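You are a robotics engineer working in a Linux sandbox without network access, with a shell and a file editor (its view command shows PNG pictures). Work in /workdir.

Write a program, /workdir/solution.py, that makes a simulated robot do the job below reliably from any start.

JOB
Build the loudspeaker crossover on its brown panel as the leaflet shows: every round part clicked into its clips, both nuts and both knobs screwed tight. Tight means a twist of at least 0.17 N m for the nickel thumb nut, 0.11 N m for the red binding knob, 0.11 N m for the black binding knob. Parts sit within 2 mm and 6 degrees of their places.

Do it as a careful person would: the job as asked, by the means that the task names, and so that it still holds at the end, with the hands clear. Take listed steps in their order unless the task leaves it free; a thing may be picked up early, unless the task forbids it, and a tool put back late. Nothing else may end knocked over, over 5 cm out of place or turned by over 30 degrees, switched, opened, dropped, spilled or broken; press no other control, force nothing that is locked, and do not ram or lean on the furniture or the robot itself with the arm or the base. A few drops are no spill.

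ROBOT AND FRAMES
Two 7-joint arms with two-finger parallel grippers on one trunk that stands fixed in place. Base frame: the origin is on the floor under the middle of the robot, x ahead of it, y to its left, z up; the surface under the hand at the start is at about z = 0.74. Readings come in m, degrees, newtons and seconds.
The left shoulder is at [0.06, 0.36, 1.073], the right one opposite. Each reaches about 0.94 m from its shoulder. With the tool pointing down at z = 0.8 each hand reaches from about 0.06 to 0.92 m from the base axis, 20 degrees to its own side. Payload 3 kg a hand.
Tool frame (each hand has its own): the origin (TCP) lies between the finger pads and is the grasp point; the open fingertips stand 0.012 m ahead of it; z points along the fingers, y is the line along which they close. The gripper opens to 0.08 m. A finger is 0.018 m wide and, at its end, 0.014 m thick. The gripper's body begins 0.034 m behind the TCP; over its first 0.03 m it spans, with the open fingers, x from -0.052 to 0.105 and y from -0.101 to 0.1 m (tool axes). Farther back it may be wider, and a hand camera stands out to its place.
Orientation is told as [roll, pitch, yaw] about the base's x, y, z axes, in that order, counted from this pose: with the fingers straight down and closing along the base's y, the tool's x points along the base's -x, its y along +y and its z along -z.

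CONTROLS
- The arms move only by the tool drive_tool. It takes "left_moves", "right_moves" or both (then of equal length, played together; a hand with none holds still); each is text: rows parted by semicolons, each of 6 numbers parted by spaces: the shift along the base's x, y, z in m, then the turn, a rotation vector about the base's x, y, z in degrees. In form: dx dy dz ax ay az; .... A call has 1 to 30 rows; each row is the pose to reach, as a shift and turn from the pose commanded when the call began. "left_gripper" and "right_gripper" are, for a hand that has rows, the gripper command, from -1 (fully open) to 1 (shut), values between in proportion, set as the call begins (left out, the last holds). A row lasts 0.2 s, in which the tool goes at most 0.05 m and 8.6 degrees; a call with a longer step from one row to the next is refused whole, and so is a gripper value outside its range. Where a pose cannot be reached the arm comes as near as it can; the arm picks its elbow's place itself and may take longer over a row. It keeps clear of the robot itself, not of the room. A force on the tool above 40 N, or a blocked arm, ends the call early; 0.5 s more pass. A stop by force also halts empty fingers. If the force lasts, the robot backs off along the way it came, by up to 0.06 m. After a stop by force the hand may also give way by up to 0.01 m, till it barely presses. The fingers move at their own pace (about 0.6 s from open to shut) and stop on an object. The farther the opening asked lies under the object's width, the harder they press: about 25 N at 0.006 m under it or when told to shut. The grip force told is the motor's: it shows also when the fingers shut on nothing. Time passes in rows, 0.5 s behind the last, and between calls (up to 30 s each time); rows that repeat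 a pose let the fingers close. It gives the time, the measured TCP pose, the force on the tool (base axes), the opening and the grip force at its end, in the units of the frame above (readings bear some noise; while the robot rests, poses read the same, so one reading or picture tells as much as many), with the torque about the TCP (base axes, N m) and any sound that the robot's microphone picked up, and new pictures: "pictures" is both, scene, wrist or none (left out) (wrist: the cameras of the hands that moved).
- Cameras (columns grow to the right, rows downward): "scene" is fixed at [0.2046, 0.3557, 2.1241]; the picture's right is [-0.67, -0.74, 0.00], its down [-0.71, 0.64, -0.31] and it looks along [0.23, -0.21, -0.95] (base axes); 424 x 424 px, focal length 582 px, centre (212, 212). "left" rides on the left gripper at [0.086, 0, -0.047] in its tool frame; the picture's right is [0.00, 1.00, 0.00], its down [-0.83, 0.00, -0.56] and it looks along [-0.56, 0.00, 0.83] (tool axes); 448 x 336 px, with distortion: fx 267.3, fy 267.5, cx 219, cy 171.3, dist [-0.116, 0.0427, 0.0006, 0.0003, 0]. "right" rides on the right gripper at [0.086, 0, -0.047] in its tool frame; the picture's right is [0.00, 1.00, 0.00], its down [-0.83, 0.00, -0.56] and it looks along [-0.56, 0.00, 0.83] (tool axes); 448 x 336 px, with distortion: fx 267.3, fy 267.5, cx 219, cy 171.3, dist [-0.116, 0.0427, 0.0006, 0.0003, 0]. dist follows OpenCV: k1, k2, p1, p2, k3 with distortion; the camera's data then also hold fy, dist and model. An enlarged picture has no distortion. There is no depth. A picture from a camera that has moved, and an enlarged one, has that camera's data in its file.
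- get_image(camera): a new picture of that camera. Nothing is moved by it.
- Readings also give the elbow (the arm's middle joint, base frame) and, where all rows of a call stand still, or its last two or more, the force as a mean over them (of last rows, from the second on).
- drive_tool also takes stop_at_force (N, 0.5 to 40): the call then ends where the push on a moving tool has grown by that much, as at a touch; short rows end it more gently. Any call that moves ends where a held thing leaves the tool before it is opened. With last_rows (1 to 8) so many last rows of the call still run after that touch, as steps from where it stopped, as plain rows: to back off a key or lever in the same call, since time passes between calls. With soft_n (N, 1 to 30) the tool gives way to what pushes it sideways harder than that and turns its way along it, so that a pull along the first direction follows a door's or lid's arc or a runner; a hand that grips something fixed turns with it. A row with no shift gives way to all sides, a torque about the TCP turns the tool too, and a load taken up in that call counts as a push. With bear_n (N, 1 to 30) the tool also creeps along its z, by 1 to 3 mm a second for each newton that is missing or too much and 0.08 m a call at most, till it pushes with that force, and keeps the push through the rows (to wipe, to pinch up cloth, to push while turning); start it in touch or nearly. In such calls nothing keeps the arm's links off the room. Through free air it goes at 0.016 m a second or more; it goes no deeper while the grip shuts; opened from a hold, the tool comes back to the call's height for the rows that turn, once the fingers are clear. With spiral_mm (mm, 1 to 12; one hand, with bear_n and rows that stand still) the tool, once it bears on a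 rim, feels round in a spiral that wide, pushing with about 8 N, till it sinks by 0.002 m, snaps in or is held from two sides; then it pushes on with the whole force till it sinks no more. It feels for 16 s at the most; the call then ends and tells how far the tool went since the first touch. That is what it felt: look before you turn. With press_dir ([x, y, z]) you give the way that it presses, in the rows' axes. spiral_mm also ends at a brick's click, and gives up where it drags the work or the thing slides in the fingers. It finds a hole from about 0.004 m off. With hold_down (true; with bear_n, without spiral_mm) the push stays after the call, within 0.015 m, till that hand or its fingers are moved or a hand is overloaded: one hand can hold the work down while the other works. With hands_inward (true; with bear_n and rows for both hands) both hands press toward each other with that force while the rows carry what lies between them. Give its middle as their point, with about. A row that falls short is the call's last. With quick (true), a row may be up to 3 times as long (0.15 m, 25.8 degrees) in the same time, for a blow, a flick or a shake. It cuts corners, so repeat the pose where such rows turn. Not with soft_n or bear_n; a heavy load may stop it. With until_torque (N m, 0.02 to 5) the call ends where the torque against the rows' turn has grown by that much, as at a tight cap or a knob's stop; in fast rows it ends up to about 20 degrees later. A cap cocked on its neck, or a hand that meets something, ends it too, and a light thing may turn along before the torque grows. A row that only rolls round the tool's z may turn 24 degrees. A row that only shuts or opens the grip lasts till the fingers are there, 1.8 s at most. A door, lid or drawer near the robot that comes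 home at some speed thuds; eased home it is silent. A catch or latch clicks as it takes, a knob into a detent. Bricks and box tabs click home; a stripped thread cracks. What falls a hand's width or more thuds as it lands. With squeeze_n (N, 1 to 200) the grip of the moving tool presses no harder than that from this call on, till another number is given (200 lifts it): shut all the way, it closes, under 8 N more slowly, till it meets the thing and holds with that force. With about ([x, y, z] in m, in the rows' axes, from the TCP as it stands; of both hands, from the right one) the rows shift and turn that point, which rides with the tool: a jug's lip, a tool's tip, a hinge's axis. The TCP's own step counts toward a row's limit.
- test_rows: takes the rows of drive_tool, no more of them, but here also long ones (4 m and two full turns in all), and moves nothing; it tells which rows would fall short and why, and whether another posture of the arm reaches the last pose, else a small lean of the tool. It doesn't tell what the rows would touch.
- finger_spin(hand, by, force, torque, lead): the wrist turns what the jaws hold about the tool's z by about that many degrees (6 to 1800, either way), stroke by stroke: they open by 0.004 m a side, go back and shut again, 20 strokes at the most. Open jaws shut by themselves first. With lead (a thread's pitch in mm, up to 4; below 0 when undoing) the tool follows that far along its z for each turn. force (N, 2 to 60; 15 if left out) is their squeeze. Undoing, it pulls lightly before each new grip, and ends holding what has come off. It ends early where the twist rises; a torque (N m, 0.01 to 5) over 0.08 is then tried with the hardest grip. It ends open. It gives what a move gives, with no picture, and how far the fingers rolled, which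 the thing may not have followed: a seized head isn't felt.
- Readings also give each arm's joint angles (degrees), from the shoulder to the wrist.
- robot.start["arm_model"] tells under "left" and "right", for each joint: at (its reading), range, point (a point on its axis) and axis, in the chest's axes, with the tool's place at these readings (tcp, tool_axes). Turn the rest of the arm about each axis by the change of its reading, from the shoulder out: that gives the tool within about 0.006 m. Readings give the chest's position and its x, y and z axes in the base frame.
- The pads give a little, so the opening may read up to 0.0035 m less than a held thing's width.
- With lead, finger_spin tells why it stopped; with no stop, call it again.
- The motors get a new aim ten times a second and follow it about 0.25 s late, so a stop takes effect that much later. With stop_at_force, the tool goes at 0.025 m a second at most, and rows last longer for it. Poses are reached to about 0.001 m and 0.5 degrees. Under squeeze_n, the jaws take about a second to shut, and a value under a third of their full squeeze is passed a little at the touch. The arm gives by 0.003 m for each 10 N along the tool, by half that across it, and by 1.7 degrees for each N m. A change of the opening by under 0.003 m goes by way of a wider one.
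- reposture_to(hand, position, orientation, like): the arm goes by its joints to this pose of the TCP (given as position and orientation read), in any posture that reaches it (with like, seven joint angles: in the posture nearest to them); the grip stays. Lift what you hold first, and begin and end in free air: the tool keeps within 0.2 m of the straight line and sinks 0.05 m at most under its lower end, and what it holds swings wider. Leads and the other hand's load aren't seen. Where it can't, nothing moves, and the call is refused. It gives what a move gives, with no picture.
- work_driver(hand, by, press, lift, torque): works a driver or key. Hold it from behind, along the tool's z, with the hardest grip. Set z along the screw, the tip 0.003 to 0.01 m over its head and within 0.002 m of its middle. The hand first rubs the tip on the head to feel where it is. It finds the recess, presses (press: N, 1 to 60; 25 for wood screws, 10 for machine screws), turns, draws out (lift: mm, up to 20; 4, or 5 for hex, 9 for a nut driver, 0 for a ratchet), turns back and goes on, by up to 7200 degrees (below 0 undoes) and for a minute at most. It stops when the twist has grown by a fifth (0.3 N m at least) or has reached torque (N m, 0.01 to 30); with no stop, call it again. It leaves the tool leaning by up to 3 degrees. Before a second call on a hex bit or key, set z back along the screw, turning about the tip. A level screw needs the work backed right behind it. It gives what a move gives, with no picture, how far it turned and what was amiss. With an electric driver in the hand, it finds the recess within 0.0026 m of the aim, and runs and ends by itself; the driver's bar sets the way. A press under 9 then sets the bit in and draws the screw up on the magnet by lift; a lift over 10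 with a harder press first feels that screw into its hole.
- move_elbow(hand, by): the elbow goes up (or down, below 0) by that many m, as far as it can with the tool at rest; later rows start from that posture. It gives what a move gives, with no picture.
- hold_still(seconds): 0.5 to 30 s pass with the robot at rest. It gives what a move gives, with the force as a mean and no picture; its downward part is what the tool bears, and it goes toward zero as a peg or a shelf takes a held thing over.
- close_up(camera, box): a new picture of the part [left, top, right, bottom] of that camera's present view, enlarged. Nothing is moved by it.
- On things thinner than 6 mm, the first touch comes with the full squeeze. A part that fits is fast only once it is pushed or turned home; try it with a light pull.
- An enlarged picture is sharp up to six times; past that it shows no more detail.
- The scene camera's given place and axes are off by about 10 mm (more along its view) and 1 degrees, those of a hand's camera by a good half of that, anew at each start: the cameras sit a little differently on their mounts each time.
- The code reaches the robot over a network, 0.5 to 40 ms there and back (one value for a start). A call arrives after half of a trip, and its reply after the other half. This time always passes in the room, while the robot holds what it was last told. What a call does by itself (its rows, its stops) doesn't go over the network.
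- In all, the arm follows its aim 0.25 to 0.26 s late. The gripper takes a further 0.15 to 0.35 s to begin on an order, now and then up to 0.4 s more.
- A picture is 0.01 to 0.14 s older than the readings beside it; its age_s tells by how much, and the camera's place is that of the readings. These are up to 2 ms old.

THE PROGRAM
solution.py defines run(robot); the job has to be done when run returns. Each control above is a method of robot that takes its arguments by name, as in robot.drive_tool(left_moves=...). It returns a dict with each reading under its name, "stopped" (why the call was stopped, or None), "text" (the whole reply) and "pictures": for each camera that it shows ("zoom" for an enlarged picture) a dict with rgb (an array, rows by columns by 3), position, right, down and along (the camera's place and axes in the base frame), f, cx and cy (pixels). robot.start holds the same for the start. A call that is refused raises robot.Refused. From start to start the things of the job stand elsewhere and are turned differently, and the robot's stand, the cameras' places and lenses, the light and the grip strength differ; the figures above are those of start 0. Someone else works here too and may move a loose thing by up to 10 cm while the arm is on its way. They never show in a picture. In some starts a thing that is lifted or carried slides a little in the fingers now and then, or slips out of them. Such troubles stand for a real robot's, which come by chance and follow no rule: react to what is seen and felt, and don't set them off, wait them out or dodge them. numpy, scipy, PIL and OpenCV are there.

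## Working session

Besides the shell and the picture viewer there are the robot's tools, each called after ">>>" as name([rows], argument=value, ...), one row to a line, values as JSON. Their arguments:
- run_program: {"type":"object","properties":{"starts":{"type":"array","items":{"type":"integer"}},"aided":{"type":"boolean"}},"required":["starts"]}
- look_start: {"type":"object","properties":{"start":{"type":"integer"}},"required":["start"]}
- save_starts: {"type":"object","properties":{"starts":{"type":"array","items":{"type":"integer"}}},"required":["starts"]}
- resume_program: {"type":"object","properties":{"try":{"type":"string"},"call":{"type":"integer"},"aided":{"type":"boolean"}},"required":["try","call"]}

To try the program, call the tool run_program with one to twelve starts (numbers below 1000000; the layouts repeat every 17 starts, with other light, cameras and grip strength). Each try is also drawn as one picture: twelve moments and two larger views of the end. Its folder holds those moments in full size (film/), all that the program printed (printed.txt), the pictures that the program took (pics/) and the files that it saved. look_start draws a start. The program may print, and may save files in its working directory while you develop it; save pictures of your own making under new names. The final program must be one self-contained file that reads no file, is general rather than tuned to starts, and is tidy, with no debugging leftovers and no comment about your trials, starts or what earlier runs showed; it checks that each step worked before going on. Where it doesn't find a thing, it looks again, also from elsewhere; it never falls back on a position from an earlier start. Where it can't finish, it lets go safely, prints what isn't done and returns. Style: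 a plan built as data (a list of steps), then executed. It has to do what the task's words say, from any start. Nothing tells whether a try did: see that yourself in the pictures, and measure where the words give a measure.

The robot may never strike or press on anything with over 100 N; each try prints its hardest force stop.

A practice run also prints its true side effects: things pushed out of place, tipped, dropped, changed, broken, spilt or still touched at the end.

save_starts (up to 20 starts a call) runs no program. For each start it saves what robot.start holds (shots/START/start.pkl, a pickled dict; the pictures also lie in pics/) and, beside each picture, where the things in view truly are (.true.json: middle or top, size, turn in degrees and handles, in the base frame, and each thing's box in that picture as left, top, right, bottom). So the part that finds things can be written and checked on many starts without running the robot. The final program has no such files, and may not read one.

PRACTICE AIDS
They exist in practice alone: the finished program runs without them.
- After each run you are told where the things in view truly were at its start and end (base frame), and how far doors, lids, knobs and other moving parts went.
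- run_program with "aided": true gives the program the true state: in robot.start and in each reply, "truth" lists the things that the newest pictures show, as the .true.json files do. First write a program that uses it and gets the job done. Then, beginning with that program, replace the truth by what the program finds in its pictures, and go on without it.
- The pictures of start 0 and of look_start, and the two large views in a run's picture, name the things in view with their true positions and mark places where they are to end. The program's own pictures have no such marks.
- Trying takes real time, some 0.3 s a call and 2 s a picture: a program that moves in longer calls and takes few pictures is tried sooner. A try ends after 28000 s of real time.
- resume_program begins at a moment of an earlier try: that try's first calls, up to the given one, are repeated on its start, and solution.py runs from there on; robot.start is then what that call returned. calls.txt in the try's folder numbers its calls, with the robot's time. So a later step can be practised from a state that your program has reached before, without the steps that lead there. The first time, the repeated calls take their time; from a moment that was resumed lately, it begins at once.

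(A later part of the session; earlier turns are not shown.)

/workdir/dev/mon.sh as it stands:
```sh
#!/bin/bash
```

>>> run_program(starts=[97,84,59,60,62,64,66,68,72], aided=true)

```text
start 97: the program ran to its end; ended at 1706 s after 1630 calls; force stops 0; side effects: none; picture: runs/027_start97/film.png
truly, at the start (base frame, m): large air coil middle [0.768, 0.053, 0.753], turned -73.0 degrees; clamp disc middle [0.657, -0.063, 0.762], turned -90.0 degrees; small air coil middle [0.772, -0.218, 0.75], turned -70.0 degrees; clamp disc middle [0.657, -0.151, 0.762], turned -90.0 degrees; red post collar middle [0.384, 0.013, 0.744], turned 4.0 degrees; black post collar middle [0.797, -0.099, 0.744], turned -21.0 degrees; green power resistor middle [0.477, 0.472, 0.747], turned -113.0 degrees; blue film capacitor middle [0.701, 0.304, 0.76], turned -137.0 degrees; white speaker fuse middle [0.828, 0.455, 0.747], turned 85.0 degrees; yellow film capacitor middle [0.801, 0.425, 0.753], turned 76.0 degrees; red tweeter capacitor middle [0.789, 0.285, 0.75], turned 0.0 degrees; green power resistor middle [0.458, 0.31, 0.747], turned 5.0 degrees; iron-cored coil middle [0.483, 0.373, 0.752], turned 140.0 degrees; nickel thumb nut middle [0.559, -0.202, 0.747], turned -174.0 degrees; nickel thumb nut middle [0.622, -0.227, 0.747], turned 16.0 degrees; red binding knob middle [0.471, -0.061, 0.749], turned 10.0 degrees
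truly, at the end (base frame, m): large air coil middle [0.657, 0.225, 0.767], turned -75.0 degrees; clamp disc middle [0.658, 0.225, 0.782], turned -15.0 degrees; small air coil middle [0.66, 0.145, 0.764], turned -26.0 degrees; clamp disc middle [0.66, 0.146, 0.776], turned -91.0 degrees; red post collar middle [0.665, 0.078, 0.758], turned -122.0 degrees; black post collar middle [0.665, 0.031, 0.758], turned 10.0 degrees; green power resistor middle [0.619, 0.051, 0.766], turned -91.0 degrees; blue film capacitor middle [0.552, 0.138, 0.767], turned 89.0 degrees; white speaker fuse middle [0.545, 0.052, 0.766], turned 89.0 degrees; yellow film capacitor middle [0.596, 0.223, 0.772], turned 89.0 degrees; red tweeter capacitor middle [0.6, 0.138, 0.769], turned -91.0 degrees; green power resistor middle [0.582, 0.052, 0.766], turned -91.0 degrees; iron-cored coil middle [0.549, 0.225, 0.771], turned 89.0 degrees; nickel thumb nut middle [0.657, 0.225, 0.792], turned -107.0 degrees; nickel thumb nut middle [0.66, 0.145, 0.786], turned 91.0 degrees; red binding knob middle [0.666, 0.077, 0.771], turned -145.0 degrees
the fingers met something beside the blue film capacitor; trying again
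The crossover is built.

start 84: the program ran to its end; ended at 1637 s after 1533 calls; force stops 0; side effects: none; picture: runs/027_start84/film.png
truly, at the start (base frame, m): large air coil middle [0.775, -0.314, 0.753], turned -168.0 degrees; clamp disc middle [0.477, -0.223, 0.762], turned -90.0 degrees; small air coil middle [0.539, -0.327, 0.762], turned -104.0 degrees; clamp disc middle [0.477, -0.311, 0.762], turned -90.0 degrees; red post collar middle [0.336, -0.299, 0.749], turned 96.0 degrees; black post collar middle [0.736, -0.116, 0.744], turned -48.0 degrees; green power resistor middle [0.425, -0.007, 0.747], turned 30.0 degrees; blue film capacitor middle [0.782, 0.275, 0.748], turned 44.0 degrees; white speaker fuse middle [0.701, 0.095, 0.747], turned -81.0 degrees; yellow film capacitor middle [0.752, -0.015, 0.753], turned 94.0 degrees; red tweeter capacitor middle [0.594, 0.33, 0.762], turned 92.0 degrees; green power resistor middle [0.43, 0.219, 0.747], turned -111.0 degrees; iron-cored coil middle [0.677, 0.353, 0.752], turned 19.0 degrees; nickel thumb nut middle [0.374, -0.341, 0.759], turned -129.0 degrees; nickel thumb nut middle [0.423, -0.228, 0.759], turned 55.0 degrees; red binding knob middle [0.771, -0.255, 0.749], turned -17.0 degrees
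truly, at the end (base frame, m): large air coil middle [0.607, 0.075, 0.767], turned 133.0 degrees; clamp disc middle [0.607, 0.076, 0.782], turned -91.0 degrees; small air coil middle [0.609, -0.004, 0.764], turned -99.0 degrees; clamp disc middle [0.609, -0.004, 0.776], turned -69.0 degrees; red post collar middle [0.614, -0.072, 0.758], turned 134.0 degrees; black post collar middle [0.613, -0.118, 0.758], turned -29.0 degrees; green power resistor middle [0.531, -0.097, 0.766], turned -91.0 degrees; blue film capacitor middle [0.502, -0.011, 0.767], turned 89.0 degrees; white speaker fuse middle [0.494, -0.096, 0.766], turned -91.0 degrees; yellow film capacitor middle [0.546, 0.075, 0.772], turned 89.0 degrees; red tweeter capacitor middle [0.55, -0.011, 0.769], turned 89.0 degrees; green power resistor middle [0.568, -0.098, 0.766], turned -91.0 degrees; iron-cored coil middle [0.499, 0.076, 0.771], turned -91.0 degrees; nickel thumb nut middle [0.61, -0.004, 0.786], turned 40.0 degrees; nickel thumb nut middle [0.607, 0.076, 0.792], turned -103.0 degrees; red binding knob middle [0.614, -0.072, 0.771], turned 110.0 degrees
the green power resistor is not where it was seen; trying again
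The crossover is built.

start 59: the program ran to its end; ended at 1576 s after 1480 calls; force stops 0; side effects: none; picture: runs/027_start59/film.png
truly, at the start (base frame, m): large air coil middle [0.465, -0.151, 0.753], turned -177.0 degrees; clamp disc middle [0.654, -0.131, 0.762], turned -91.0 degrees; small air coil middle [0.711, -0.112, 0.762], turned 177.0 degrees; clamp disc middle [0.652, -0.218, 0.762], turned -91.0 degrees; red post collar middle [0.766, 0.066, 0.744], turned -45.0 degrees; black post collar middle [0.718, -0.177, 0.756], turned 30.0 degrees; green power resistor middle [0.827, 0.37, 0.747], turned -82.0 degrees; blue film capacitor middle [0.58, 0.381, 0.76], turned -85.0 degrees; white speaker fuse middle [0.679, 0.447, 0.747], turned 160.0 degrees; yellow film capacitor middle [0.456, 0.218, 0.753], turned 96.0 degrees; red tweeter capacitor middle [0.727, 0.205, 0.75], turned -115.0 degrees; green power resistor middle [0.501, 0.415, 0.747], turned 69.0 degrees; iron-cored coil middle [0.74, 0.128, 0.752], turned -133.0 degrees; nickel thumb nut middle [0.816, -0.189, 0.747], turned 118.0 degrees; nickel thumb nut middle [0.47, 0.078, 0.747], turned 172.0 degrees; red binding knob middle [0.798, -0.253, 0.749], turned 76.0 degrees
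truly, at the end (base frame, m): large air coil middle [0.655, 0.178, 0.767], turned -173.0 degrees; clamp disc middle [0.656, 0.178, 0.782], turned -92.0 degrees; small air coil middle [0.66, 0.098, 0.764], turned -179.0 degrees; clamp disc middle [0.659, 0.098, 0.776], turned -73.0 degrees; red post collar middle [0.666, 0.031, 0.758], turned -46.0 degrees; black post collar middle [0.665, -0.016, 0.758], turned 29.0 degrees; green power resistor middle [0.583, 0.004, 0.766], turned -90.0 degrees; blue film capacitor middle [0.552, 0.09, 0.767], turned -90.0 degrees; white speaker fuse middle [0.546, 0.004, 0.766], turned 90.0 degrees; yellow film capacitor middle [0.595, 0.176, 0.772], turned 90.0 degrees; red tweeter capacitor middle [0.6, 0.09, 0.769], turned -90.0 degrees; green power resistor middle [0.62, 0.004, 0.766], turned 90.0 degrees; iron-cored coil middle [0.548, 0.176, 0.771], turned -90.0 degrees; nickel thumb nut middle [0.66, 0.098, 0.786], turned -46.0 degrees; nickel thumb nut middle [0.656, 0.178, 0.792], turned -137.0 degrees; red binding knob middle [0.666, 0.03, 0.771], turned -80.0 degrees
The crossover is built.

start 60: the program ran to its end; ended at 1609 s after 1542 calls; force stops 0; side effects: none; picture: runs/027_start60/film.png
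truly, at the start (base frame, m): large air coil middle [0.725, -0.221, 0.762], turned -101.0 degrees; clamp disc middle [0.607, -0.263, 0.762], turned -90.0 degrees; small air coil middle [0.461, -0.406, 0.75], turned 136.0 degrees; clamp disc middle [0.607, -0.351, 0.762], turned -90.0 degrees; red post collar middle [0.728, -0.021, 0.744], turned -119.0 degrees; black post collar middle [0.716, -0.41, 0.744], turned 1.0 degrees; green power resistor middle [0.774, 0.26, 0.747], turned 125.0 degrees; blue film capacitor middle [0.414, -0.001, 0.748], turned 74.0 degrees; white speaker fuse middle [0.457, 0.167, 0.747], turned -78.0 degrees; yellow film capacitor middle [0.458, 0.266, 0.759], turned 169.0 degrees; red tweeter capacitor middle [0.608, 0.175, 0.762], turned 68.0 degrees; green power resistor middle [0.775, 0.113, 0.747], turned 90.0 degrees; iron-cored coil middle [0.616, 0.281, 0.752], turned -179.0 degrees; nickel thumb nut middle [0.427, -0.337, 0.747], turned -28.0 degrees; nickel thumb nut middle [0.692, -0.068, 0.747], turned 35.0 degrees; red binding knob middle [0.743, -0.325, 0.749], turned -22.0 degrees
truly, at the end (base frame, m): large air coil middle [0.606, 0.025, 0.767], turned -96.0 degrees; clamp disc middle [0.606, 0.025, 0.782], turned -151.0 degrees; small air coil middle [0.609, -0.055, 0.764], turned 97.0 degrees; clamp disc middle [0.608, -0.055, 0.776], turned 153.0 degrees; red post collar middle [0.614, -0.123, 0.758], turned 115.0 degrees; black post collar middle [0.613, -0.169, 0.758], turned -106.0 degrees; green power resistor middle [0.53, -0.148, 0.766], turned 89.0 degrees; white speaker fuse middle [0.493, -0.146, 0.766], turned 89.0 degrees; yellow film capacitor middle [0.545, 0.025, 0.772], turned 89.0 degrees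; red tweeter capacitor middle [0.549, -0.062, 0.769], turned 89.0 degrees; green power resistor middle [0.567, -0.148, 0.766], turned -91.0 degrees; nickel thumb nut middle [0.609, -0.055, 0.786], turned 116.0 degrees; nickel thumb nut middle [0.606, 0.025, 0.792], turned -165.0 degrees; red binding knob middle [0.613, -0.123, 0.771], turned 173.0 degrees; black binding knob middle [0.613, -0.169, 0.771], turned 123.0 degrees; brass thumb nut middle [0.503, 0.417, 0.759], turned -90.0 degrees
the fingers met something beside the white speaker fuse; trying again
The crossover is built.

start 62: the program ran to its end; ended at 1643 s after 1547 calls; force stops 0; side effects: none; picture: runs/027_start62/film.png
truly, at the start (base frame, m): large air coil middle [0.805, -0.261, 0.753], turned -8.0 degrees; clamp disc middle [0.657, -0.113, 0.762], turned -90.0 degrees; small air coil middle [0.588, -0.094, 0.762], turned 3.0 degrees; clamp disc middle [0.657, -0.201, 0.762], turned -90.0 degrees; red post collar middle [0.47, -0.133, 0.744], turned 168.0 degrees; black post collar middle [0.456, 0.091, 0.744], turned -12.0 degrees; green power resistor middle [0.533, 0.449, 0.747], turned 66.0 degrees; blue film capacitor middle [0.682, 0.458, 0.748], turned 112.0 degrees; white speaker fuse middle [0.498, 0.199, 0.747], turned 103.0 degrees; yellow film capacitor middle [0.749, -0.029, 0.753], turned -34.0 degrees; red tweeter capacitor middle [0.742, 0.209, 0.75], turned -111.0 degrees; green power resistor middle [0.624, 0.412, 0.759], turned 158.0 degrees; iron-cored coil middle [0.735, 0.327, 0.764], turned 28.0 degrees; nickel thumb nut middle [0.649, -0.263, 0.747], turned -95.0 degrees; nickel thumb nut middle [0.642, -0.073, 0.759], turned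 90.0 degrees; red binding knob middle [0.822, -0.144, 0.749], turned 161.0 degrees
truly, at the end (base frame, m): large air coil middle [0.656, 0.177, 0.767], turned -92.0 degrees; clamp disc middle [0.656, 0.176, 0.782], turned -80.0 degrees; small air coil middle [0.66, 0.096, 0.764], turned 3.0 degrees; clamp disc middle [0.659, 0.096, 0.776], turned -60.0 degrees; red post collar middle [0.666, 0.029, 0.758], turned 18.0 degrees; black post collar middle [0.666, -0.018, 0.758], turned -156.0 degrees; green power resistor middle [0.583, 0.003, 0.766], turned 90.0 degrees; blue film capacitor middle [0.552, 0.088, 0.767], turned 90.0 degrees; white speaker fuse middle [0.546, 0.003, 0.766], turned 90.0 degrees; yellow film capacitor middle [0.595, 0.175, 0.772], turned -90.0 degrees; red tweeter capacitor middle [0.6, 0.089, 0.769], turned -90.0 degrees; green power resistor middle [0.62, 0.002, 0.766], turned -90.0 degrees; iron-cored coil middle [0.548, 0.175, 0.771], turned 90.0 degrees; nickel thumb nut middle [0.66, 0.096, 0.786], turned -2.0 degrees; nickel thumb nut middle [0.656, 0.176, 0.792], turned -116.0 degrees; red binding knob middle [0.666, 0.028, 0.771], turned -10.0 degrees
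the left arm was stopped on its way; trying again
The crossover is built.

start 64: the program ran to its end; ended at 1573 s after 1469 calls; force stops 0; side effects: none; picture: runs/027_start64/film.png
truly, at the start (base frame, m): large air coil middle [0.764, -0.041, 0.753], turned 150.0 degrees; clamp disc middle [0.657, -0.113, 0.762], turned -90.0 degrees; small air coil middle [0.803, -0.255, 0.75], turned -31.0 degrees; clamp disc middle [0.657, -0.201, 0.762], turned -90.0 degrees; red post collar middle [0.757, 0.025, 0.744], turned -85.0 degrees; black post collar middle [0.735, -0.107, 0.756], turned -33.0 degrees; green power resistor middle [0.738, 0.278, 0.759], turned 138.0 degrees; blue film capacitor middle [0.794, 0.194, 0.748], turned -176.0 degrees; white speaker fuse middle [0.762, 0.347, 0.759], turned 66.0 degrees; yellow film capacitor middle [0.521, 0.46, 0.753], turned 26.0 degrees; red tweeter capacitor middle [0.629, 0.453, 0.75], turned 95.0 degrees; green power resistor middle [0.725, 0.456, 0.747], turned -149.0 degrees; iron-cored coil middle [0.545, 0.371, 0.764], turned -4.0 degrees; nickel thumb nut middle [0.648, -0.267, 0.747], turned 82.0 degrees; nickel thumb nut middle [0.554, -0.218, 0.759], turned -113.0 degrees; red binding knob middle [0.709, -0.17, 0.761], turned 127.0 degrees
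truly, at the end (base frame, m): large air coil middle [0.656, 0.179, 0.767], turned 154.0 degrees; clamp disc middle [0.655, 0.178, 0.782], turned -90.0 degrees; small air coil middle [0.66, 0.097, 0.764], turned -1.0 degrees; clamp disc middle [0.659, 0.098, 0.776], turned -80.0 degrees; red post collar middle [0.665, 0.03, 0.758], turned -85.0 degrees; black post collar middle [0.665, -0.016, 0.758], turned -129.0 degrees; green power resistor middle [0.619, 0.004, 0.766], turned 90.0 degrees; blue film capacitor middle [0.551, 0.09, 0.767], turned 90.0 degrees; white speaker fuse middle [0.545, 0.004, 0.766], turned 90.0 degrees; yellow film capacitor middle [0.595, 0.176, 0.772], turned -90.0 degrees; red tweeter capacitor middle [0.599, 0.09, 0.769], turned 90.0 degrees; iron-cored coil middle [0.548, 0.176, 0.771], turned 89.0 degrees; nickel thumb nut middle [0.659, 0.098, 0.786], turned 167.0 degrees; nickel thumb nut middle [0.656, 0.178, 0.792], turned 74.0 degrees; red binding knob middle [0.665, 0.03, 0.771], turned -163.0 degrees; brass thumb nut middle [0.607, 0.513, 0.759], turned -90.0 degrees
The crossover is built.

start 66: the program ran to its end; ended at 1502 s after 1456 calls; force stops 0; side effects: none; picture: runs/027_start66/film.png
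truly, at the start (base frame, m): large air coil middle [0.749, -0.278, 0.753], turned -167.0 degrees; clamp disc middle [0.607, -0.163, 0.762], turned -90.0 degrees; small air coil middle [0.518, -0.211, 0.762], turned -126.0 degrees; clamp disc middle [0.607, -0.251, 0.762], turned -90.0 degrees; red post collar middle [0.813, -0.218, 0.744], turned 15.0 degrees; black post collar middle [0.719, 0.074, 0.744], turned -152.0 degrees; green power resistor middle [0.734, 0.233, 0.747], turned -75.0 degrees; blue film capacitor middle [0.439, 0.35, 0.748], turned 178.0 degrees; white speaker fuse middle [0.407, 0.148, 0.747], turned -8.0 degrees; yellow film capacitor middle [0.563, 0.242, 0.769], turned -90.0 degrees; red tweeter capacitor middle [0.676, 0.203, 0.762], turned -114.0 degrees; green power resistor middle [0.546, 0.397, 0.747], turned 93.0 degrees; iron-cored coil middle [0.437, 0.249, 0.752], turned -86.0 degrees; nickel thumb nut middle [0.409, -0.197, 0.747], turned -35.0 degrees; nickel thumb nut middle [0.73, -0.118, 0.747], turned 160.0 degrees; red binding knob middle [0.519, -0.312, 0.749], turned -77.0 degrees
truly, at the end (base frame, m): large air coil middle [0.605, 0.127, 0.767], turned -162.0 degrees; clamp disc middle [0.605, 0.127, 0.782], turned -175.0 degrees; small air coil middle [0.609, 0.048, 0.764], turned 150.0 degrees; clamp disc middle [0.609, 0.047, 0.776], turned -90.0 degrees; red post collar middle [0.615, -0.02, 0.758], turned -31.0 degrees; black post collar middle [0.614, -0.066, 0.758], turned -136.0 degrees; green power resistor middle [0.569, -0.047, 0.766], turned 90.0 degrees; blue film capacitor middle [0.501, 0.04, 0.767], turned 90.0 degrees; white speaker fuse middle [0.495, -0.045, 0.766], turned -90.0 degrees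; yellow film capacitor middle [0.544, 0.126, 0.772], turned -90.0 degrees; red tweeter capacitor middle [0.549, 0.041, 0.769], turned -90.0 degrees; green power resistor middle [0.532, -0.046, 0.766], turned 90.0 degrees; iron-cored coil middle [0.497, 0.126, 0.771], turned -90.0 degrees; nickel thumb nut middle [0.609, 0.048, 0.786], turned 28.0 degrees; nickel thumb nut middle [0.605, 0.128, 0.792], turned -25.0 degrees; red binding knob middle [0.615, -0.02, 0.771], turned 46.0 degrees
The crossover is built.

start 68: the program ran to its end; ended at 1579 s after 1558 calls; force stops 0; side effects: none; picture: runs/027_start68/film.png
truly, at the start (base frame, m): large air coil middle [0.677, -0.163, 0.765], turned -90.0 degrees; clamp disc middle [0.607, -0.163, 0.762], turned -90.0 degrees; small air coil middle [0.43, -0.216, 0.75], turned 150.0 degrees; clamp disc middle [0.607, -0.251, 0.762], turned -90.0 degrees; red post collar middle [0.511, -0.241, 0.756], turned 110.0 degrees; black post collar middle [0.795, -0.261, 0.744], turned 165.0 degrees; green power resistor middle [0.575, 0.411, 0.747], turned 48.0 degrees; blue film capacitor middle [0.752, 0.387, 0.748], turned -126.0 degrees; white speaker fuse middle [0.546, 0.295, 0.759], turned 112.0 degrees; yellow film capacitor middle [0.433, 0.229, 0.753], turned -109.0 degrees; red tweeter capacitor middle [0.742, 0.25, 0.75], turned 49.0 degrees; green power resistor middle [0.625, 0.397, 0.747], turned 60.0 degrees; iron-cored coil middle [0.71, 0.151, 0.752], turned 62.0 degrees; nickel thumb nut middle [0.69, 0.032, 0.747], turned 47.0 degrees; nickel thumb nut middle [0.472, -0.302, 0.747], turned 122.0 degrees; red binding knob middle [0.717, -0.301, 0.749], turned 81.0 degrees
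truly, at the end (base frame, m): large air coil middle [0.606, 0.125, 0.767], turned 145.0 degrees; clamp disc middle [0.606, 0.125, 0.782], turned -110.0 degrees; small air coil middle [0.609, 0.045, 0.764], turned 155.0 degrees; clamp disc middle [0.609, 0.045, 0.776], turned -60.0 degrees; black post collar middle [0.613, -0.068, 0.758], turned -173.0 degrees; green power resistor middle [0.568, -0.048, 0.766], turned 89.0 degrees; blue film capacitor middle [0.501, 0.039, 0.767], turned -91.0 degrees; white speaker fuse middle [0.494, -0.047, 0.766], turned 89.0 degrees; yellow film capacitor middle [0.545, 0.124, 0.772], turned -91.0 degrees; red tweeter capacitor middle [0.549, 0.038, 0.769], turned -91.0 degrees; green power resistor middle [0.531, -0.048, 0.766], turned 89.0 degrees; iron-cored coil middle [0.498, 0.125, 0.771], turned 89.0 degrees; nickel thumb nut middle [0.606, 0.126, 0.792], turned -124.0 degrees; nickel thumb nut middle [0.609, 0.046, 0.786], turned -100.0 degrees; red binding knob middle [0.614, -0.023, 0.771], turned 149.0 degrees; black binding knob middle [0.613, -0.069, 0.771], turned -103.0 degrees
the iron-cored coil has slipped in the fingers; trying again
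the yellow film capacitor is not where it was seen; trying again
The crossover is built.

start 72: the program ran to its end; ended at 1423 s after 1425 calls; force stops 0; side effects: none; picture: runs/027_start72/film.png
truly, at the start (base frame, m): large air coil middle [0.712, -0.104, 0.765], turned 29.0 degrees; clamp disc middle [0.607, -0.113, 0.762], turned -90.0 degrees; small air coil middle [0.518, -0.102, 0.762], turned 125.0 degrees; clamp disc middle [0.607, -0.201, 0.762], turned -90.0 degrees; red post collar middle [0.412, -0.121, 0.744], turned -155.0 degrees; black post collar middle [0.42, 0.09, 0.744], turned 4.0 degrees; green power resistor middle [0.754, 0.299, 0.747], turned -108.0 degrees; blue film capacitor middle [0.566, 0.451, 0.748], turned 149.0 degrees; white speaker fuse middle [0.408, 0.209, 0.747], turned -64.0 degrees; yellow film capacitor middle [0.686, 0.042, 0.753], turned 179.0 degrees; red tweeter capacitor middle [0.697, 0.25, 0.762], turned 36.0 degrees; green power resistor middle [0.431, 0.139, 0.747], turned -18.0 degrees; iron-cored coil middle [0.719, 0.165, 0.752], turned 51.0 degrees; nickel thumb nut middle [0.71, 0.086, 0.747], turned -68.0 degrees; nickel thumb nut middle [0.704, -0.015, 0.747], turned 114.0 degrees; red binding knob middle [0.473, -0.265, 0.749], turned 33.0 degrees
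truly, at the end (base frame, m): large air coil middle [0.605, 0.175, 0.767], turned 3.0 degrees; clamp disc middle [0.605, 0.175, 0.782], turned -90.0 degrees; small air coil middle [0.609, 0.095, 0.764], turned 0.0 degrees; clamp disc middle [0.609, 0.095, 0.776], turned -90.0 degrees; red post collar middle [0.614, 0.028, 0.758], turned -156.0 degrees; black post collar middle [0.614, -0.019, 0.758], turned 13.0 degrees; green power resistor middle [0.568, 0.001, 0.766], turned 90.0 degrees; blue film capacitor middle [0.501, 0.088, 0.767], turned 90.0 degrees; white speaker fuse middle [0.494, 0.003, 0.766], turned -90.0 degrees; yellow film capacitor middle [0.545, 0.174, 0.772], turned 90.0 degrees; red tweeter capacitor middle [0.549, 0.088, 0.769], turned 90.0 degrees; green power resistor middle [0.531, 0.002, 0.766], turned -90.0 degrees; iron-cored coil middle [0.498, 0.174, 0.771], turned 90.0 degrees; nickel thumb nut middle [0.606, 0.176, 0.792], turned -18.0 degrees; nickel thumb nut middle [0.609, 0.096, 0.786], turned 156.0 degrees; red binding knob middle [0.615, 0.027, 0.771], turned 155.0 degrees
The crossover is built.
```

```bash
cd /workdir; ls; cat dev/build.sh; wc -l src/*.py; pkill -f mon.sh; sort -n -k2 /tmp/mon.txt 2>/dev/null | tail -3; ls runs 2>/dev/null | tail -30
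```

```text
__pycache__
dev
pics
runs
shots
solution.py
src
start0
v
#!/bin/bash
# dev/build.sh [final] : builds solution.py; the dev build keeps the #DEV lines and adds dev/spy.py
cd /workdir
if [ "$1" = final ]; then cat src/[a-y]_*.py | grep -v '#DEV$' > solution.py; else cat src/[a-y]_*.py dev/spy.py "$@" > solution.py; fi
python3 -m py_compile solution.py && wc -l solution.py
   302 src/a_head.py
   287 src/b_arm.py
   303 src/c_parts.py
    52 src/c_plan.py
   333 src/d_table.py
   183 src/e_room.py
   567 src/f_bench.py
  2027 total
14:54:39 3103 881 load 12.84 0 364 362 360 359 318 317 317 315 314 
14:55:59 3108 876 load 11.74 0 364 363 362 361 319 319 318 317 316 
14:51:57 3226 758 load 11.48 0 360 359 358 358 358 357 357 356 312 
023_start49
023_start50
024_start51
024_start55
024_start63
024_start65
025_start52
025_start56
025_start57
025_start61
025_start67
025_start70
025_start80
026_start52
026_start54
026_start56
026_start57
026_start61
026_start67
026_start70
026_start80
027_start59
027_start60
027_start62
027_start64
027_start66
027_start68
027_start72
027_start84
027_start97
```

```bash
cd /workdir; cat src/a_head.py
```

```text
import copy
import itertools
import math
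from collections import Counter
from dataclasses import dataclass, replace

import cv2
import numpy as np
from scipy.linalg import block_diag
from scipy.ndimage import distance_transform_edt, gaussian_filter, grey_closing, map_coordinates
from scipy.spatial.transform import Rotation

MM = 0.001
AHEAD, LEFT, UP = np.eye(3)
TOOL_DOWN = np.diag([-1.0, 1.0, -1.0])
TABLE_Z = 0.74
TRAY_Z = 0.752
UNKNOWN_HEIGHT = 0.036
LEAFLET_SLOPE, LEAFLET_HEIGHT = 1.4, 0.27
FAINT, LEAST, LIKELY, SURE = 0.35, 0.5, 0.62, 0.68
SQUEEZE, HARD_SQUEEZE, POST_FORCE, CLIP_FORCES = 30, 35, 6, (14, 28)
GIVE = np.array([0.15, 0.15, 0.3]) * MM
PITCH, THREAD = 0.001, 0.0067
ATTEMPTS = 20
BARRED = 1000.0
WRIST_RISE, WRIST_OFFSET, WRIST_REACH = 0.207, 0.088, 0.715
PANEL_Z = 0.754
PANEL_COLOUR = np.array([-0.55, 0.26, -0.14])
CALIBRATION_VIEWS = [(0, 0.25, (0, 0, 0)), (75, 0.19, (0, 0, 0)), (0, 0.23, (14, -12, 0)), (0, 0.23, (0, 0, 70)),
                     (0, 0.23, (0, 0, -70)), (0, 0.23, (-14, -12, 0)), (-75, 0.19, (0, 0, 0))]
SURVEY_VIEWS = [(-0.19, 0.10, 0), (-0.19, 0.32, 0), (0.06, 0.32, 0), (0.13, 0.29, 0), (0.06, 0.10, 0),
                (0.185, 0.10, 180), (0.185, 0.32, 180), (-0.05, 0.32, 180), (-0.05, 0.10, 180)]
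SEARCH_VIEWS = [(-0.13, 0.07, 0), (-0.13, -0.07, 0), (0.12, 0.0, 180)]
SURVEY_Z = 0.96
PARKED, READY = (0.33, 0.5, 1.02), (0.55, 0.2, 0.96)
PLAIN_POSTURE = [15, 10, 0, 130, 0, 40, 15]
IN_HAND_BOX = (110, 170, 330, 335)
PANEL_SIZE = (170, 260, 14)
TRAY_SIZE = (240, 170)
RINGS = [(46, 88, 29.45), (50, 8, 22.45), (56, -60, 12.9), (56, -106, 12.9)]
BARS = [(-15, 86, 13, 38, (200, 170, 30)), (-62, 86, 12, 40, (190, 115, 65)), (-10, 0, 10, 32, (170, 45, 50)),
        (-58, 0, 8, 28, (45, 80, 180)), (10, -86, 7, 34, (50, 110, 65)), (-27, -86, 7, 34, (50, 110, 65)),
        (-64, -86, 7, 28, (200, 200, 195))]


class Trouble(Exception):
    """A step did not work."""


def unit(v):
    v = np.asarray(v, float)
    return v / max(np.linalg.norm(v), 1e-12)


def turn(axis, degrees):
    return Rotation.from_rotvec(unit(axis) * degrees, degrees=True).as_matrix()


def attitude(roll=0.0, pitch=0.0, yaw=0.0):
    return Rotation.from_euler('xyz', [roll, pitch, yaw], degrees=True).as_matrix() @ TOOL_DOWN


def leaning(pose):
    """The tool's axes in a pose [place, lean, yaw]: a yaw about the vertical, then a lean (a level rotation vector)."""
    return Rotation.from_rotvec(pose[3:6], degrees=True).as_matrix() @ attitude(yaw=pose[6])


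def lean_and_yaw(axes):
    along = axes[..., 2]
    angle = np.arccos(np.clip(-along[..., 2:], -1, 1))
    lean = np.cross(-UP, along) / np.sinc(angle / np.pi)
    level = Rotation.from_rotvec(-lean).as_matrix() @ axes
    return np.degrees(lean), np.degrees(np.arctan2(-level[..., 0, 1], level[..., 1, 1]))


def turn_between(axes, other):
    return Rotation.from_matrix(other @ axes.T).as_rotvec(degrees=True)


def wrap(degrees):
    return (degrees + 180) % 360 - 180


def angle_between(a, b):
    return math.degrees(math.acos(np.clip(unit(a) @ unit(b), -1, 1)))


def robust_fit(misses, state, prior, slack, spread, rounds=8):
    """Least squares that heeds little the misses far over spread, and stays within about slack of the prior."""
    for _ in range(rounds):
        now = misses(state)
        slopes = np.stack([(misses(state + 0.01 * nudge) - now) * 100 for nudge in np.diag(slack)], -1)
        weight = 1 / (spread ** 2 + now ** 2)
        step = np.linalg.solve(slopes.T @ (slopes * weight[:, None]) + np.eye(len(state)),
                               -slopes.T @ (weight * now) - (state - prior) / slack)
        state = state + step * slack
        if np.abs(step).max() < 1e-3:
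            break
    return state


class View:
    """A picture with its camera; mount is the shift and turn of the camera from its told place."""

    def __init__(self, picture, mount=np.zeros(6)):
        self.rgb = picture['rgb']
        u, _, vt = np.linalg.svd(np.c_[picture['right'], picture['down'], picture['along']])
        self.told_axes, self.told_place = u @ vt, np.array(picture['position'], float)
        self.focal = np.array([picture['f'], picture.get('fy', picture['f'])])
        self.centre = np.array([picture['cx'], picture['cy']]) - 0.5
        self.dist = np.array(picture.get('dist', np.zeros(5)), float)
        self.size = np.array(self.rgb.shape[1::-1])
        self.remount(mount)

    def remount(self, mount):
        self.axes = self.told_axes @ Rotation.from_rotvec(mount[3:]).as_matrix()
        self.place = self.told_place + self.told_axes @ mount[:3]
        return self

    def pixel(self, points):
        q = (np.asarray(points) - self.place) @ self.axes
        depth = np.maximum(q[..., 2], 1e-4)
        x, y = q[..., 0] / depth, q[..., 1] / depth
        if self.dist.any():
            k1, k2, p1, p2, k3 = self.dist
            r2 = np.minimum(x * x + y * y, 2.0)
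            gain = 1 + r2 * (k1 + r2 * (k2 + r2 * k3))
            x, y = (x * gain + 2 * p1 * x * y + p2 * (r2 + 2 * x * x),
                    y * gain + p1 * (r2 + 2 * y * y) + 2 * p2 * x * y)
        return np.stack([x, y], -1) * self.focal + self.centre

    def sight(self, pixels):
        """Lines of sight in the camera's own axes."""
        flat = (np.asarray(pixels, float).reshape(-1, 2) - self.centre) / self.focal
        if self.dist.any() and len(flat):
            flat = cv2.undistortPointsIter(flat[:, None], np.eye(3), self.dist, None, None, (3, 30, 1e-10))[:, 0]
        return np.c_[flat, np.ones(len(flat))]

    def on_plane(self, sight, z):
        rays = sight @ self.axes.T
        return self.place + rays * ((z - self.place[2]) / rays[:, 2])[:, None]

    def shows(self, pixels, margin=2):
        return ((pixels >= margin) & (pixels <= self.size - 1 - margin)).all(-1)

    def top_view(self, corner, shape, step, z):
        """The plane at height z as a map: rows run along x and columns along y from the corner."""
        x, y = np.meshgrid(corner[0] + step * np.arange(shape[0]), corner[1] + step * np.arange(shape[1]),
                           indexing='ij')
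        pixels = self.pixel(np.stack([x, y, np.full_like(x, z)], -1)).astype(np.float32)
        image = cv2.remap(self.rgb, pixels[..., 0], pixels[..., 1], cv2.INTER_LINEAR)
        return image, self.shows(pixels)


def log_colour(rgb):
    """Brightness and two colour differences, on which a colour cast acts as a plain offset."""
    r, g, b = np.moveaxis(np.log(np.asarray(rgb, np.float32) + 8), -1, 0)
    return np.stack([(r + g + b) / 3, r - g, b - g], -1)


# ---------------------------------------------------------------- the panel

def panel_to_base(panel, points):
    """Points [ahead, left, up] in mm from the middle of the panel's face; panel is [x, y, z, yaw]."""
    return panel[:3] + (np.asarray(points, float) * MM) @ turn(UP, math.degrees(panel[3])).T


def base_to_panel(panel, points):
    return (np.asarray(points) - panel[:3]) @ turn(UP, math.degrees(panel[3])) / MM


def printed_lines():
    """Points on the white outlines of the panel's print, and their normals."""
    points, normals = [], []
    for a, b, radius in RINGS:
        for t in np.linspace(0, 2 * np.pi, int(2 * radius), endpoint=False):
            points.append([a + radius * math.cos(t), b + radius * math.sin(t), 0])
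            normals.append([math.cos(t), math.sin(t), 0])
    for a, b, width, length, _ in BARS[:-1]:
        for side in (-1, 1):
            for t in np.linspace(2 - length / 2, length / 2 - 2, 10):
                points.append([a + side * (width / 2 - 0.13), b + t, 0])
                normals.append([side, 0, 0])
            for t in np.linspace(1.5 - width / 2, width / 2 - 1.5, 4):
                points.append([a + t, b + side * (length / 2 - 0.1), 0])
                normals.append([0, side, 0])
    return np.array(points), np.array(normals, float)


LINE_POINTS, LINE_NORMALS = printed_lines()


def panel_sketch():
    """The panel from above at 1 mm a pixel, with some of the table round it."""
    sketch = np.full((321, 321, 3), (80, 115, 145), np.uint8)

    def box(a, b, width, length, colour):
        cv2.rectangle(sketch, (round(160 + b - length / 2), round(160 + a - width / 2)),
                      (round(160 + b + length / 2), round(160 + a + width / 2)), colour, -1)

    box(0, 0, *PANEL_SIZE[:2], (92, 64, 55))
    for a, b, width, length, colour in BARS:
        box(a, b, width, length, colour)
        for side in (-1, 1):
            box(a, b + side * (length / 2 + 6), 2.2 * width, 8, (125, 128, 138))
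    for (a, b, radius), colour in zip(RINGS[2:], [(170, 45, 50), (42, 45, 52)]):
        cv2.circle(sketch, (160 + b, 160 + a), round(radius), colour, -1)
    return sketch


def spot_panel(view):
    """Rough place of the panel in one picture: (match, [x, y, z, yaw], apparent scale)."""
    z = TABLE_Z + PANEL_SIZE[2] * MM
    sketch = cv2.GaussianBlur(panel_sketch(), (0, 0), 1)

    def best_match(corner, shape, step, yaws, scales):
        image, seen = view.top_view(corner, shape, step, z)
        image[~seen] = (80, 115, 145)
        image = cv2.GaussianBlur(log_colour(image) * np.float32([0.4, 1, 1]), (0, 0), 1)
        best = (-1.0,)
        for yaw in yaws:
            c, s = abs(math.cos(math.radians(yaw))), abs(math.sin(math.radians(yaw)))
            half = np.ceil(np.array([135 * c + 90 * s, 90 * c + 135 * s]) * MM / step).astype(int)
            for scale in scales:
                warp = cv2.getRotationMatrix2D((160, 160), yaw, scale * MM / step)
                warp[:, 2] += half - 160
                model = cv2.warpAffine(sketch, warp, tuple(2 * half + 1), borderMode=cv2.BORDER_REPLICATE)
                model = cv2.GaussianBlur(log_colour(model) * np.float32([0.4, 1, 1]), (0, 0), 1)
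                _, score, _, at = cv2.minMaxLoc(cv2.matchTemplate(image, model, cv2.TM_CCOEFF_NORMED))
                if score > best[0]:
                    best = (score, np.add(corner, (at + half)[::-1] * step), yaw, scale)
        return best

    _, middle, yaw, _ = best_match((0.15, -0.7), (220, 350), 4 * MM, np.arange(-180, 180, 5.0), [1.0])
    score, middle, yaw, scale = best_match(middle - 0.19, (254, 254), 1.5 * MM, yaw + np.arange(-4, 4.1, 1),
                                           np.arange(0.88, 1.13, 0.02))
    return score, np.r_[middle, z, math.radians(yaw)], scale


def find_lines(view, panel, reach):
    """Which points of the printed outlines the view shows within reach (mm), and their lines of sight."""
    light = gaussian_filter(view.rgb.min(2).astype(np.float32), 0.7)
    offsets = np.arange(-reach - 1, reach + 1, 0.1)
    pixels = view.pixel(panel_to_base(panel, LINE_POINTS[:, None] + offsets[:, None] * LINE_NORMALS[:, None]))
    profile = map_coordinates(light, [pixels[..., 1], pixels[..., 0]], order=3)
    inner = profile[:, 8:-8]
    ridge = np.minimum(inner - profile[:, :-16], inner - profile[:, 16:])
    rows, peak = np.arange(len(ridge)), ridge.argmax(1)
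    good = view.shows(pixels).all(1) & (ridge[rows, peak] > 10) & (peak > 1) & (peak < ridge.shape[1] - 2)
    crest = 2 * inner - profile[:, 5:-11] - profile[:, 11:-5]
    near = np.abs(np.arange(ridge.shape[1]) - peak[:, None]) <= 3
    peak = np.where(near, crest, -1e9).argmax(1).clip(1, ridge.shape[1] - 2)
    a, b, c = (crest[rows, peak + k] for k in (-1, 0, 1))
    offset = offsets[peak + 8] + 0.1 * np.clip(0.5 * (a - c) / (a - 2 * b + c - 1e-9), -1, 1)
    found = view.pixel(panel_to_base(panel, LINE_POINTS + offset[:, None] * LINE_NORMALS))
    return np.flatnonzero(good), view.sight(found[good])


def line_misses(view, panel, lines):
    which, sight = lines
    points = base_to_panel(panel, view.on_plane(sight, panel[2]))
    return ((points - LINE_POINTS[which]) * LINE_NORMALS[which]).sum(1)


def line_shift(views, panel, reach):
    """The shift of the panel, up to reach (mm), that best lays its outlines on those in the views."""
    step, half = 0.5 * MM, 200 + 2 * reach
    ridges = np.zeros((2 * half + 1, 2 * (half + 100) + 1), np.float32)
    corner = panel[:2] - np.array([half, half + 100]) * step
    if abs(math.sin(panel[3])) > 0.1:
        ridges = np.zeros((2 * half + 241,) * 2, np.float32)
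        corner = panel[:2] - (half + 120) * step
    for view in views:
        image, seen = view.top_view(corner, ridges.shape, step, panel[2])
        thin = cv2.morphologyEx(image.min(2), cv2.MORPH_TOPHAT, np.ones((4, 4), np.uint8))
        ridges = np.maximum(ridges, np.minimum(thin, 30) * seen)
    ridges = cv2.GaussianBlur(ridges, (0, 0), 1.5) - cv2.GaussianBlur(ridges, (0, 0), 6)
    at = np.rint((panel_to_base(panel, LINE_POINTS)[:, :2] - corner) / step).astype(int)
    score = sum(ridges[a - 2 * reach:a + 2 * reach + 1, b - 2 * reach:b + 2 * reach + 1] for a, b in at)
    return np.r_[(np.array(np.unravel_index(score.argmax(), score.shape)) - 2 * reach) * step, 0, 0]


def fit_lines(views, lines, prior, slack, state, spread):
    """Fits [panel, mount] to outlines that were found; returns it with the misses in mm."""
    def misses(x):
        return np.concatenate([line_misses(view.remount(x[4:]), x[:4], found) for view, found in zip(views, lines)])

    state = robust_fit(misses, state, prior, slack, spread)
    return state, np.abs(misses(state))


def lock_on_panel(views, panel, mount, reach):
    """Finds the print in views from one place; returns the outlines found in each."""
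    prior = np.r_[panel + line_shift(views, panel, reach), mount]
    slack = np.r_[0.01, 0.01, 0.005, 0.02, 1e-7 * np.ones(3), 0.01, 0.01, 1e-7]
    state = prior
    for width in (3, 1.5, 1):
        lines = [find_lines(view.remount(state[4:]), state[:4], width) for view in views]
        state, _ = fit_lines(views, lines, prior, slack, state, 0.2 * width)
    for view in views:
        view.remount(mount)
    return lines
```

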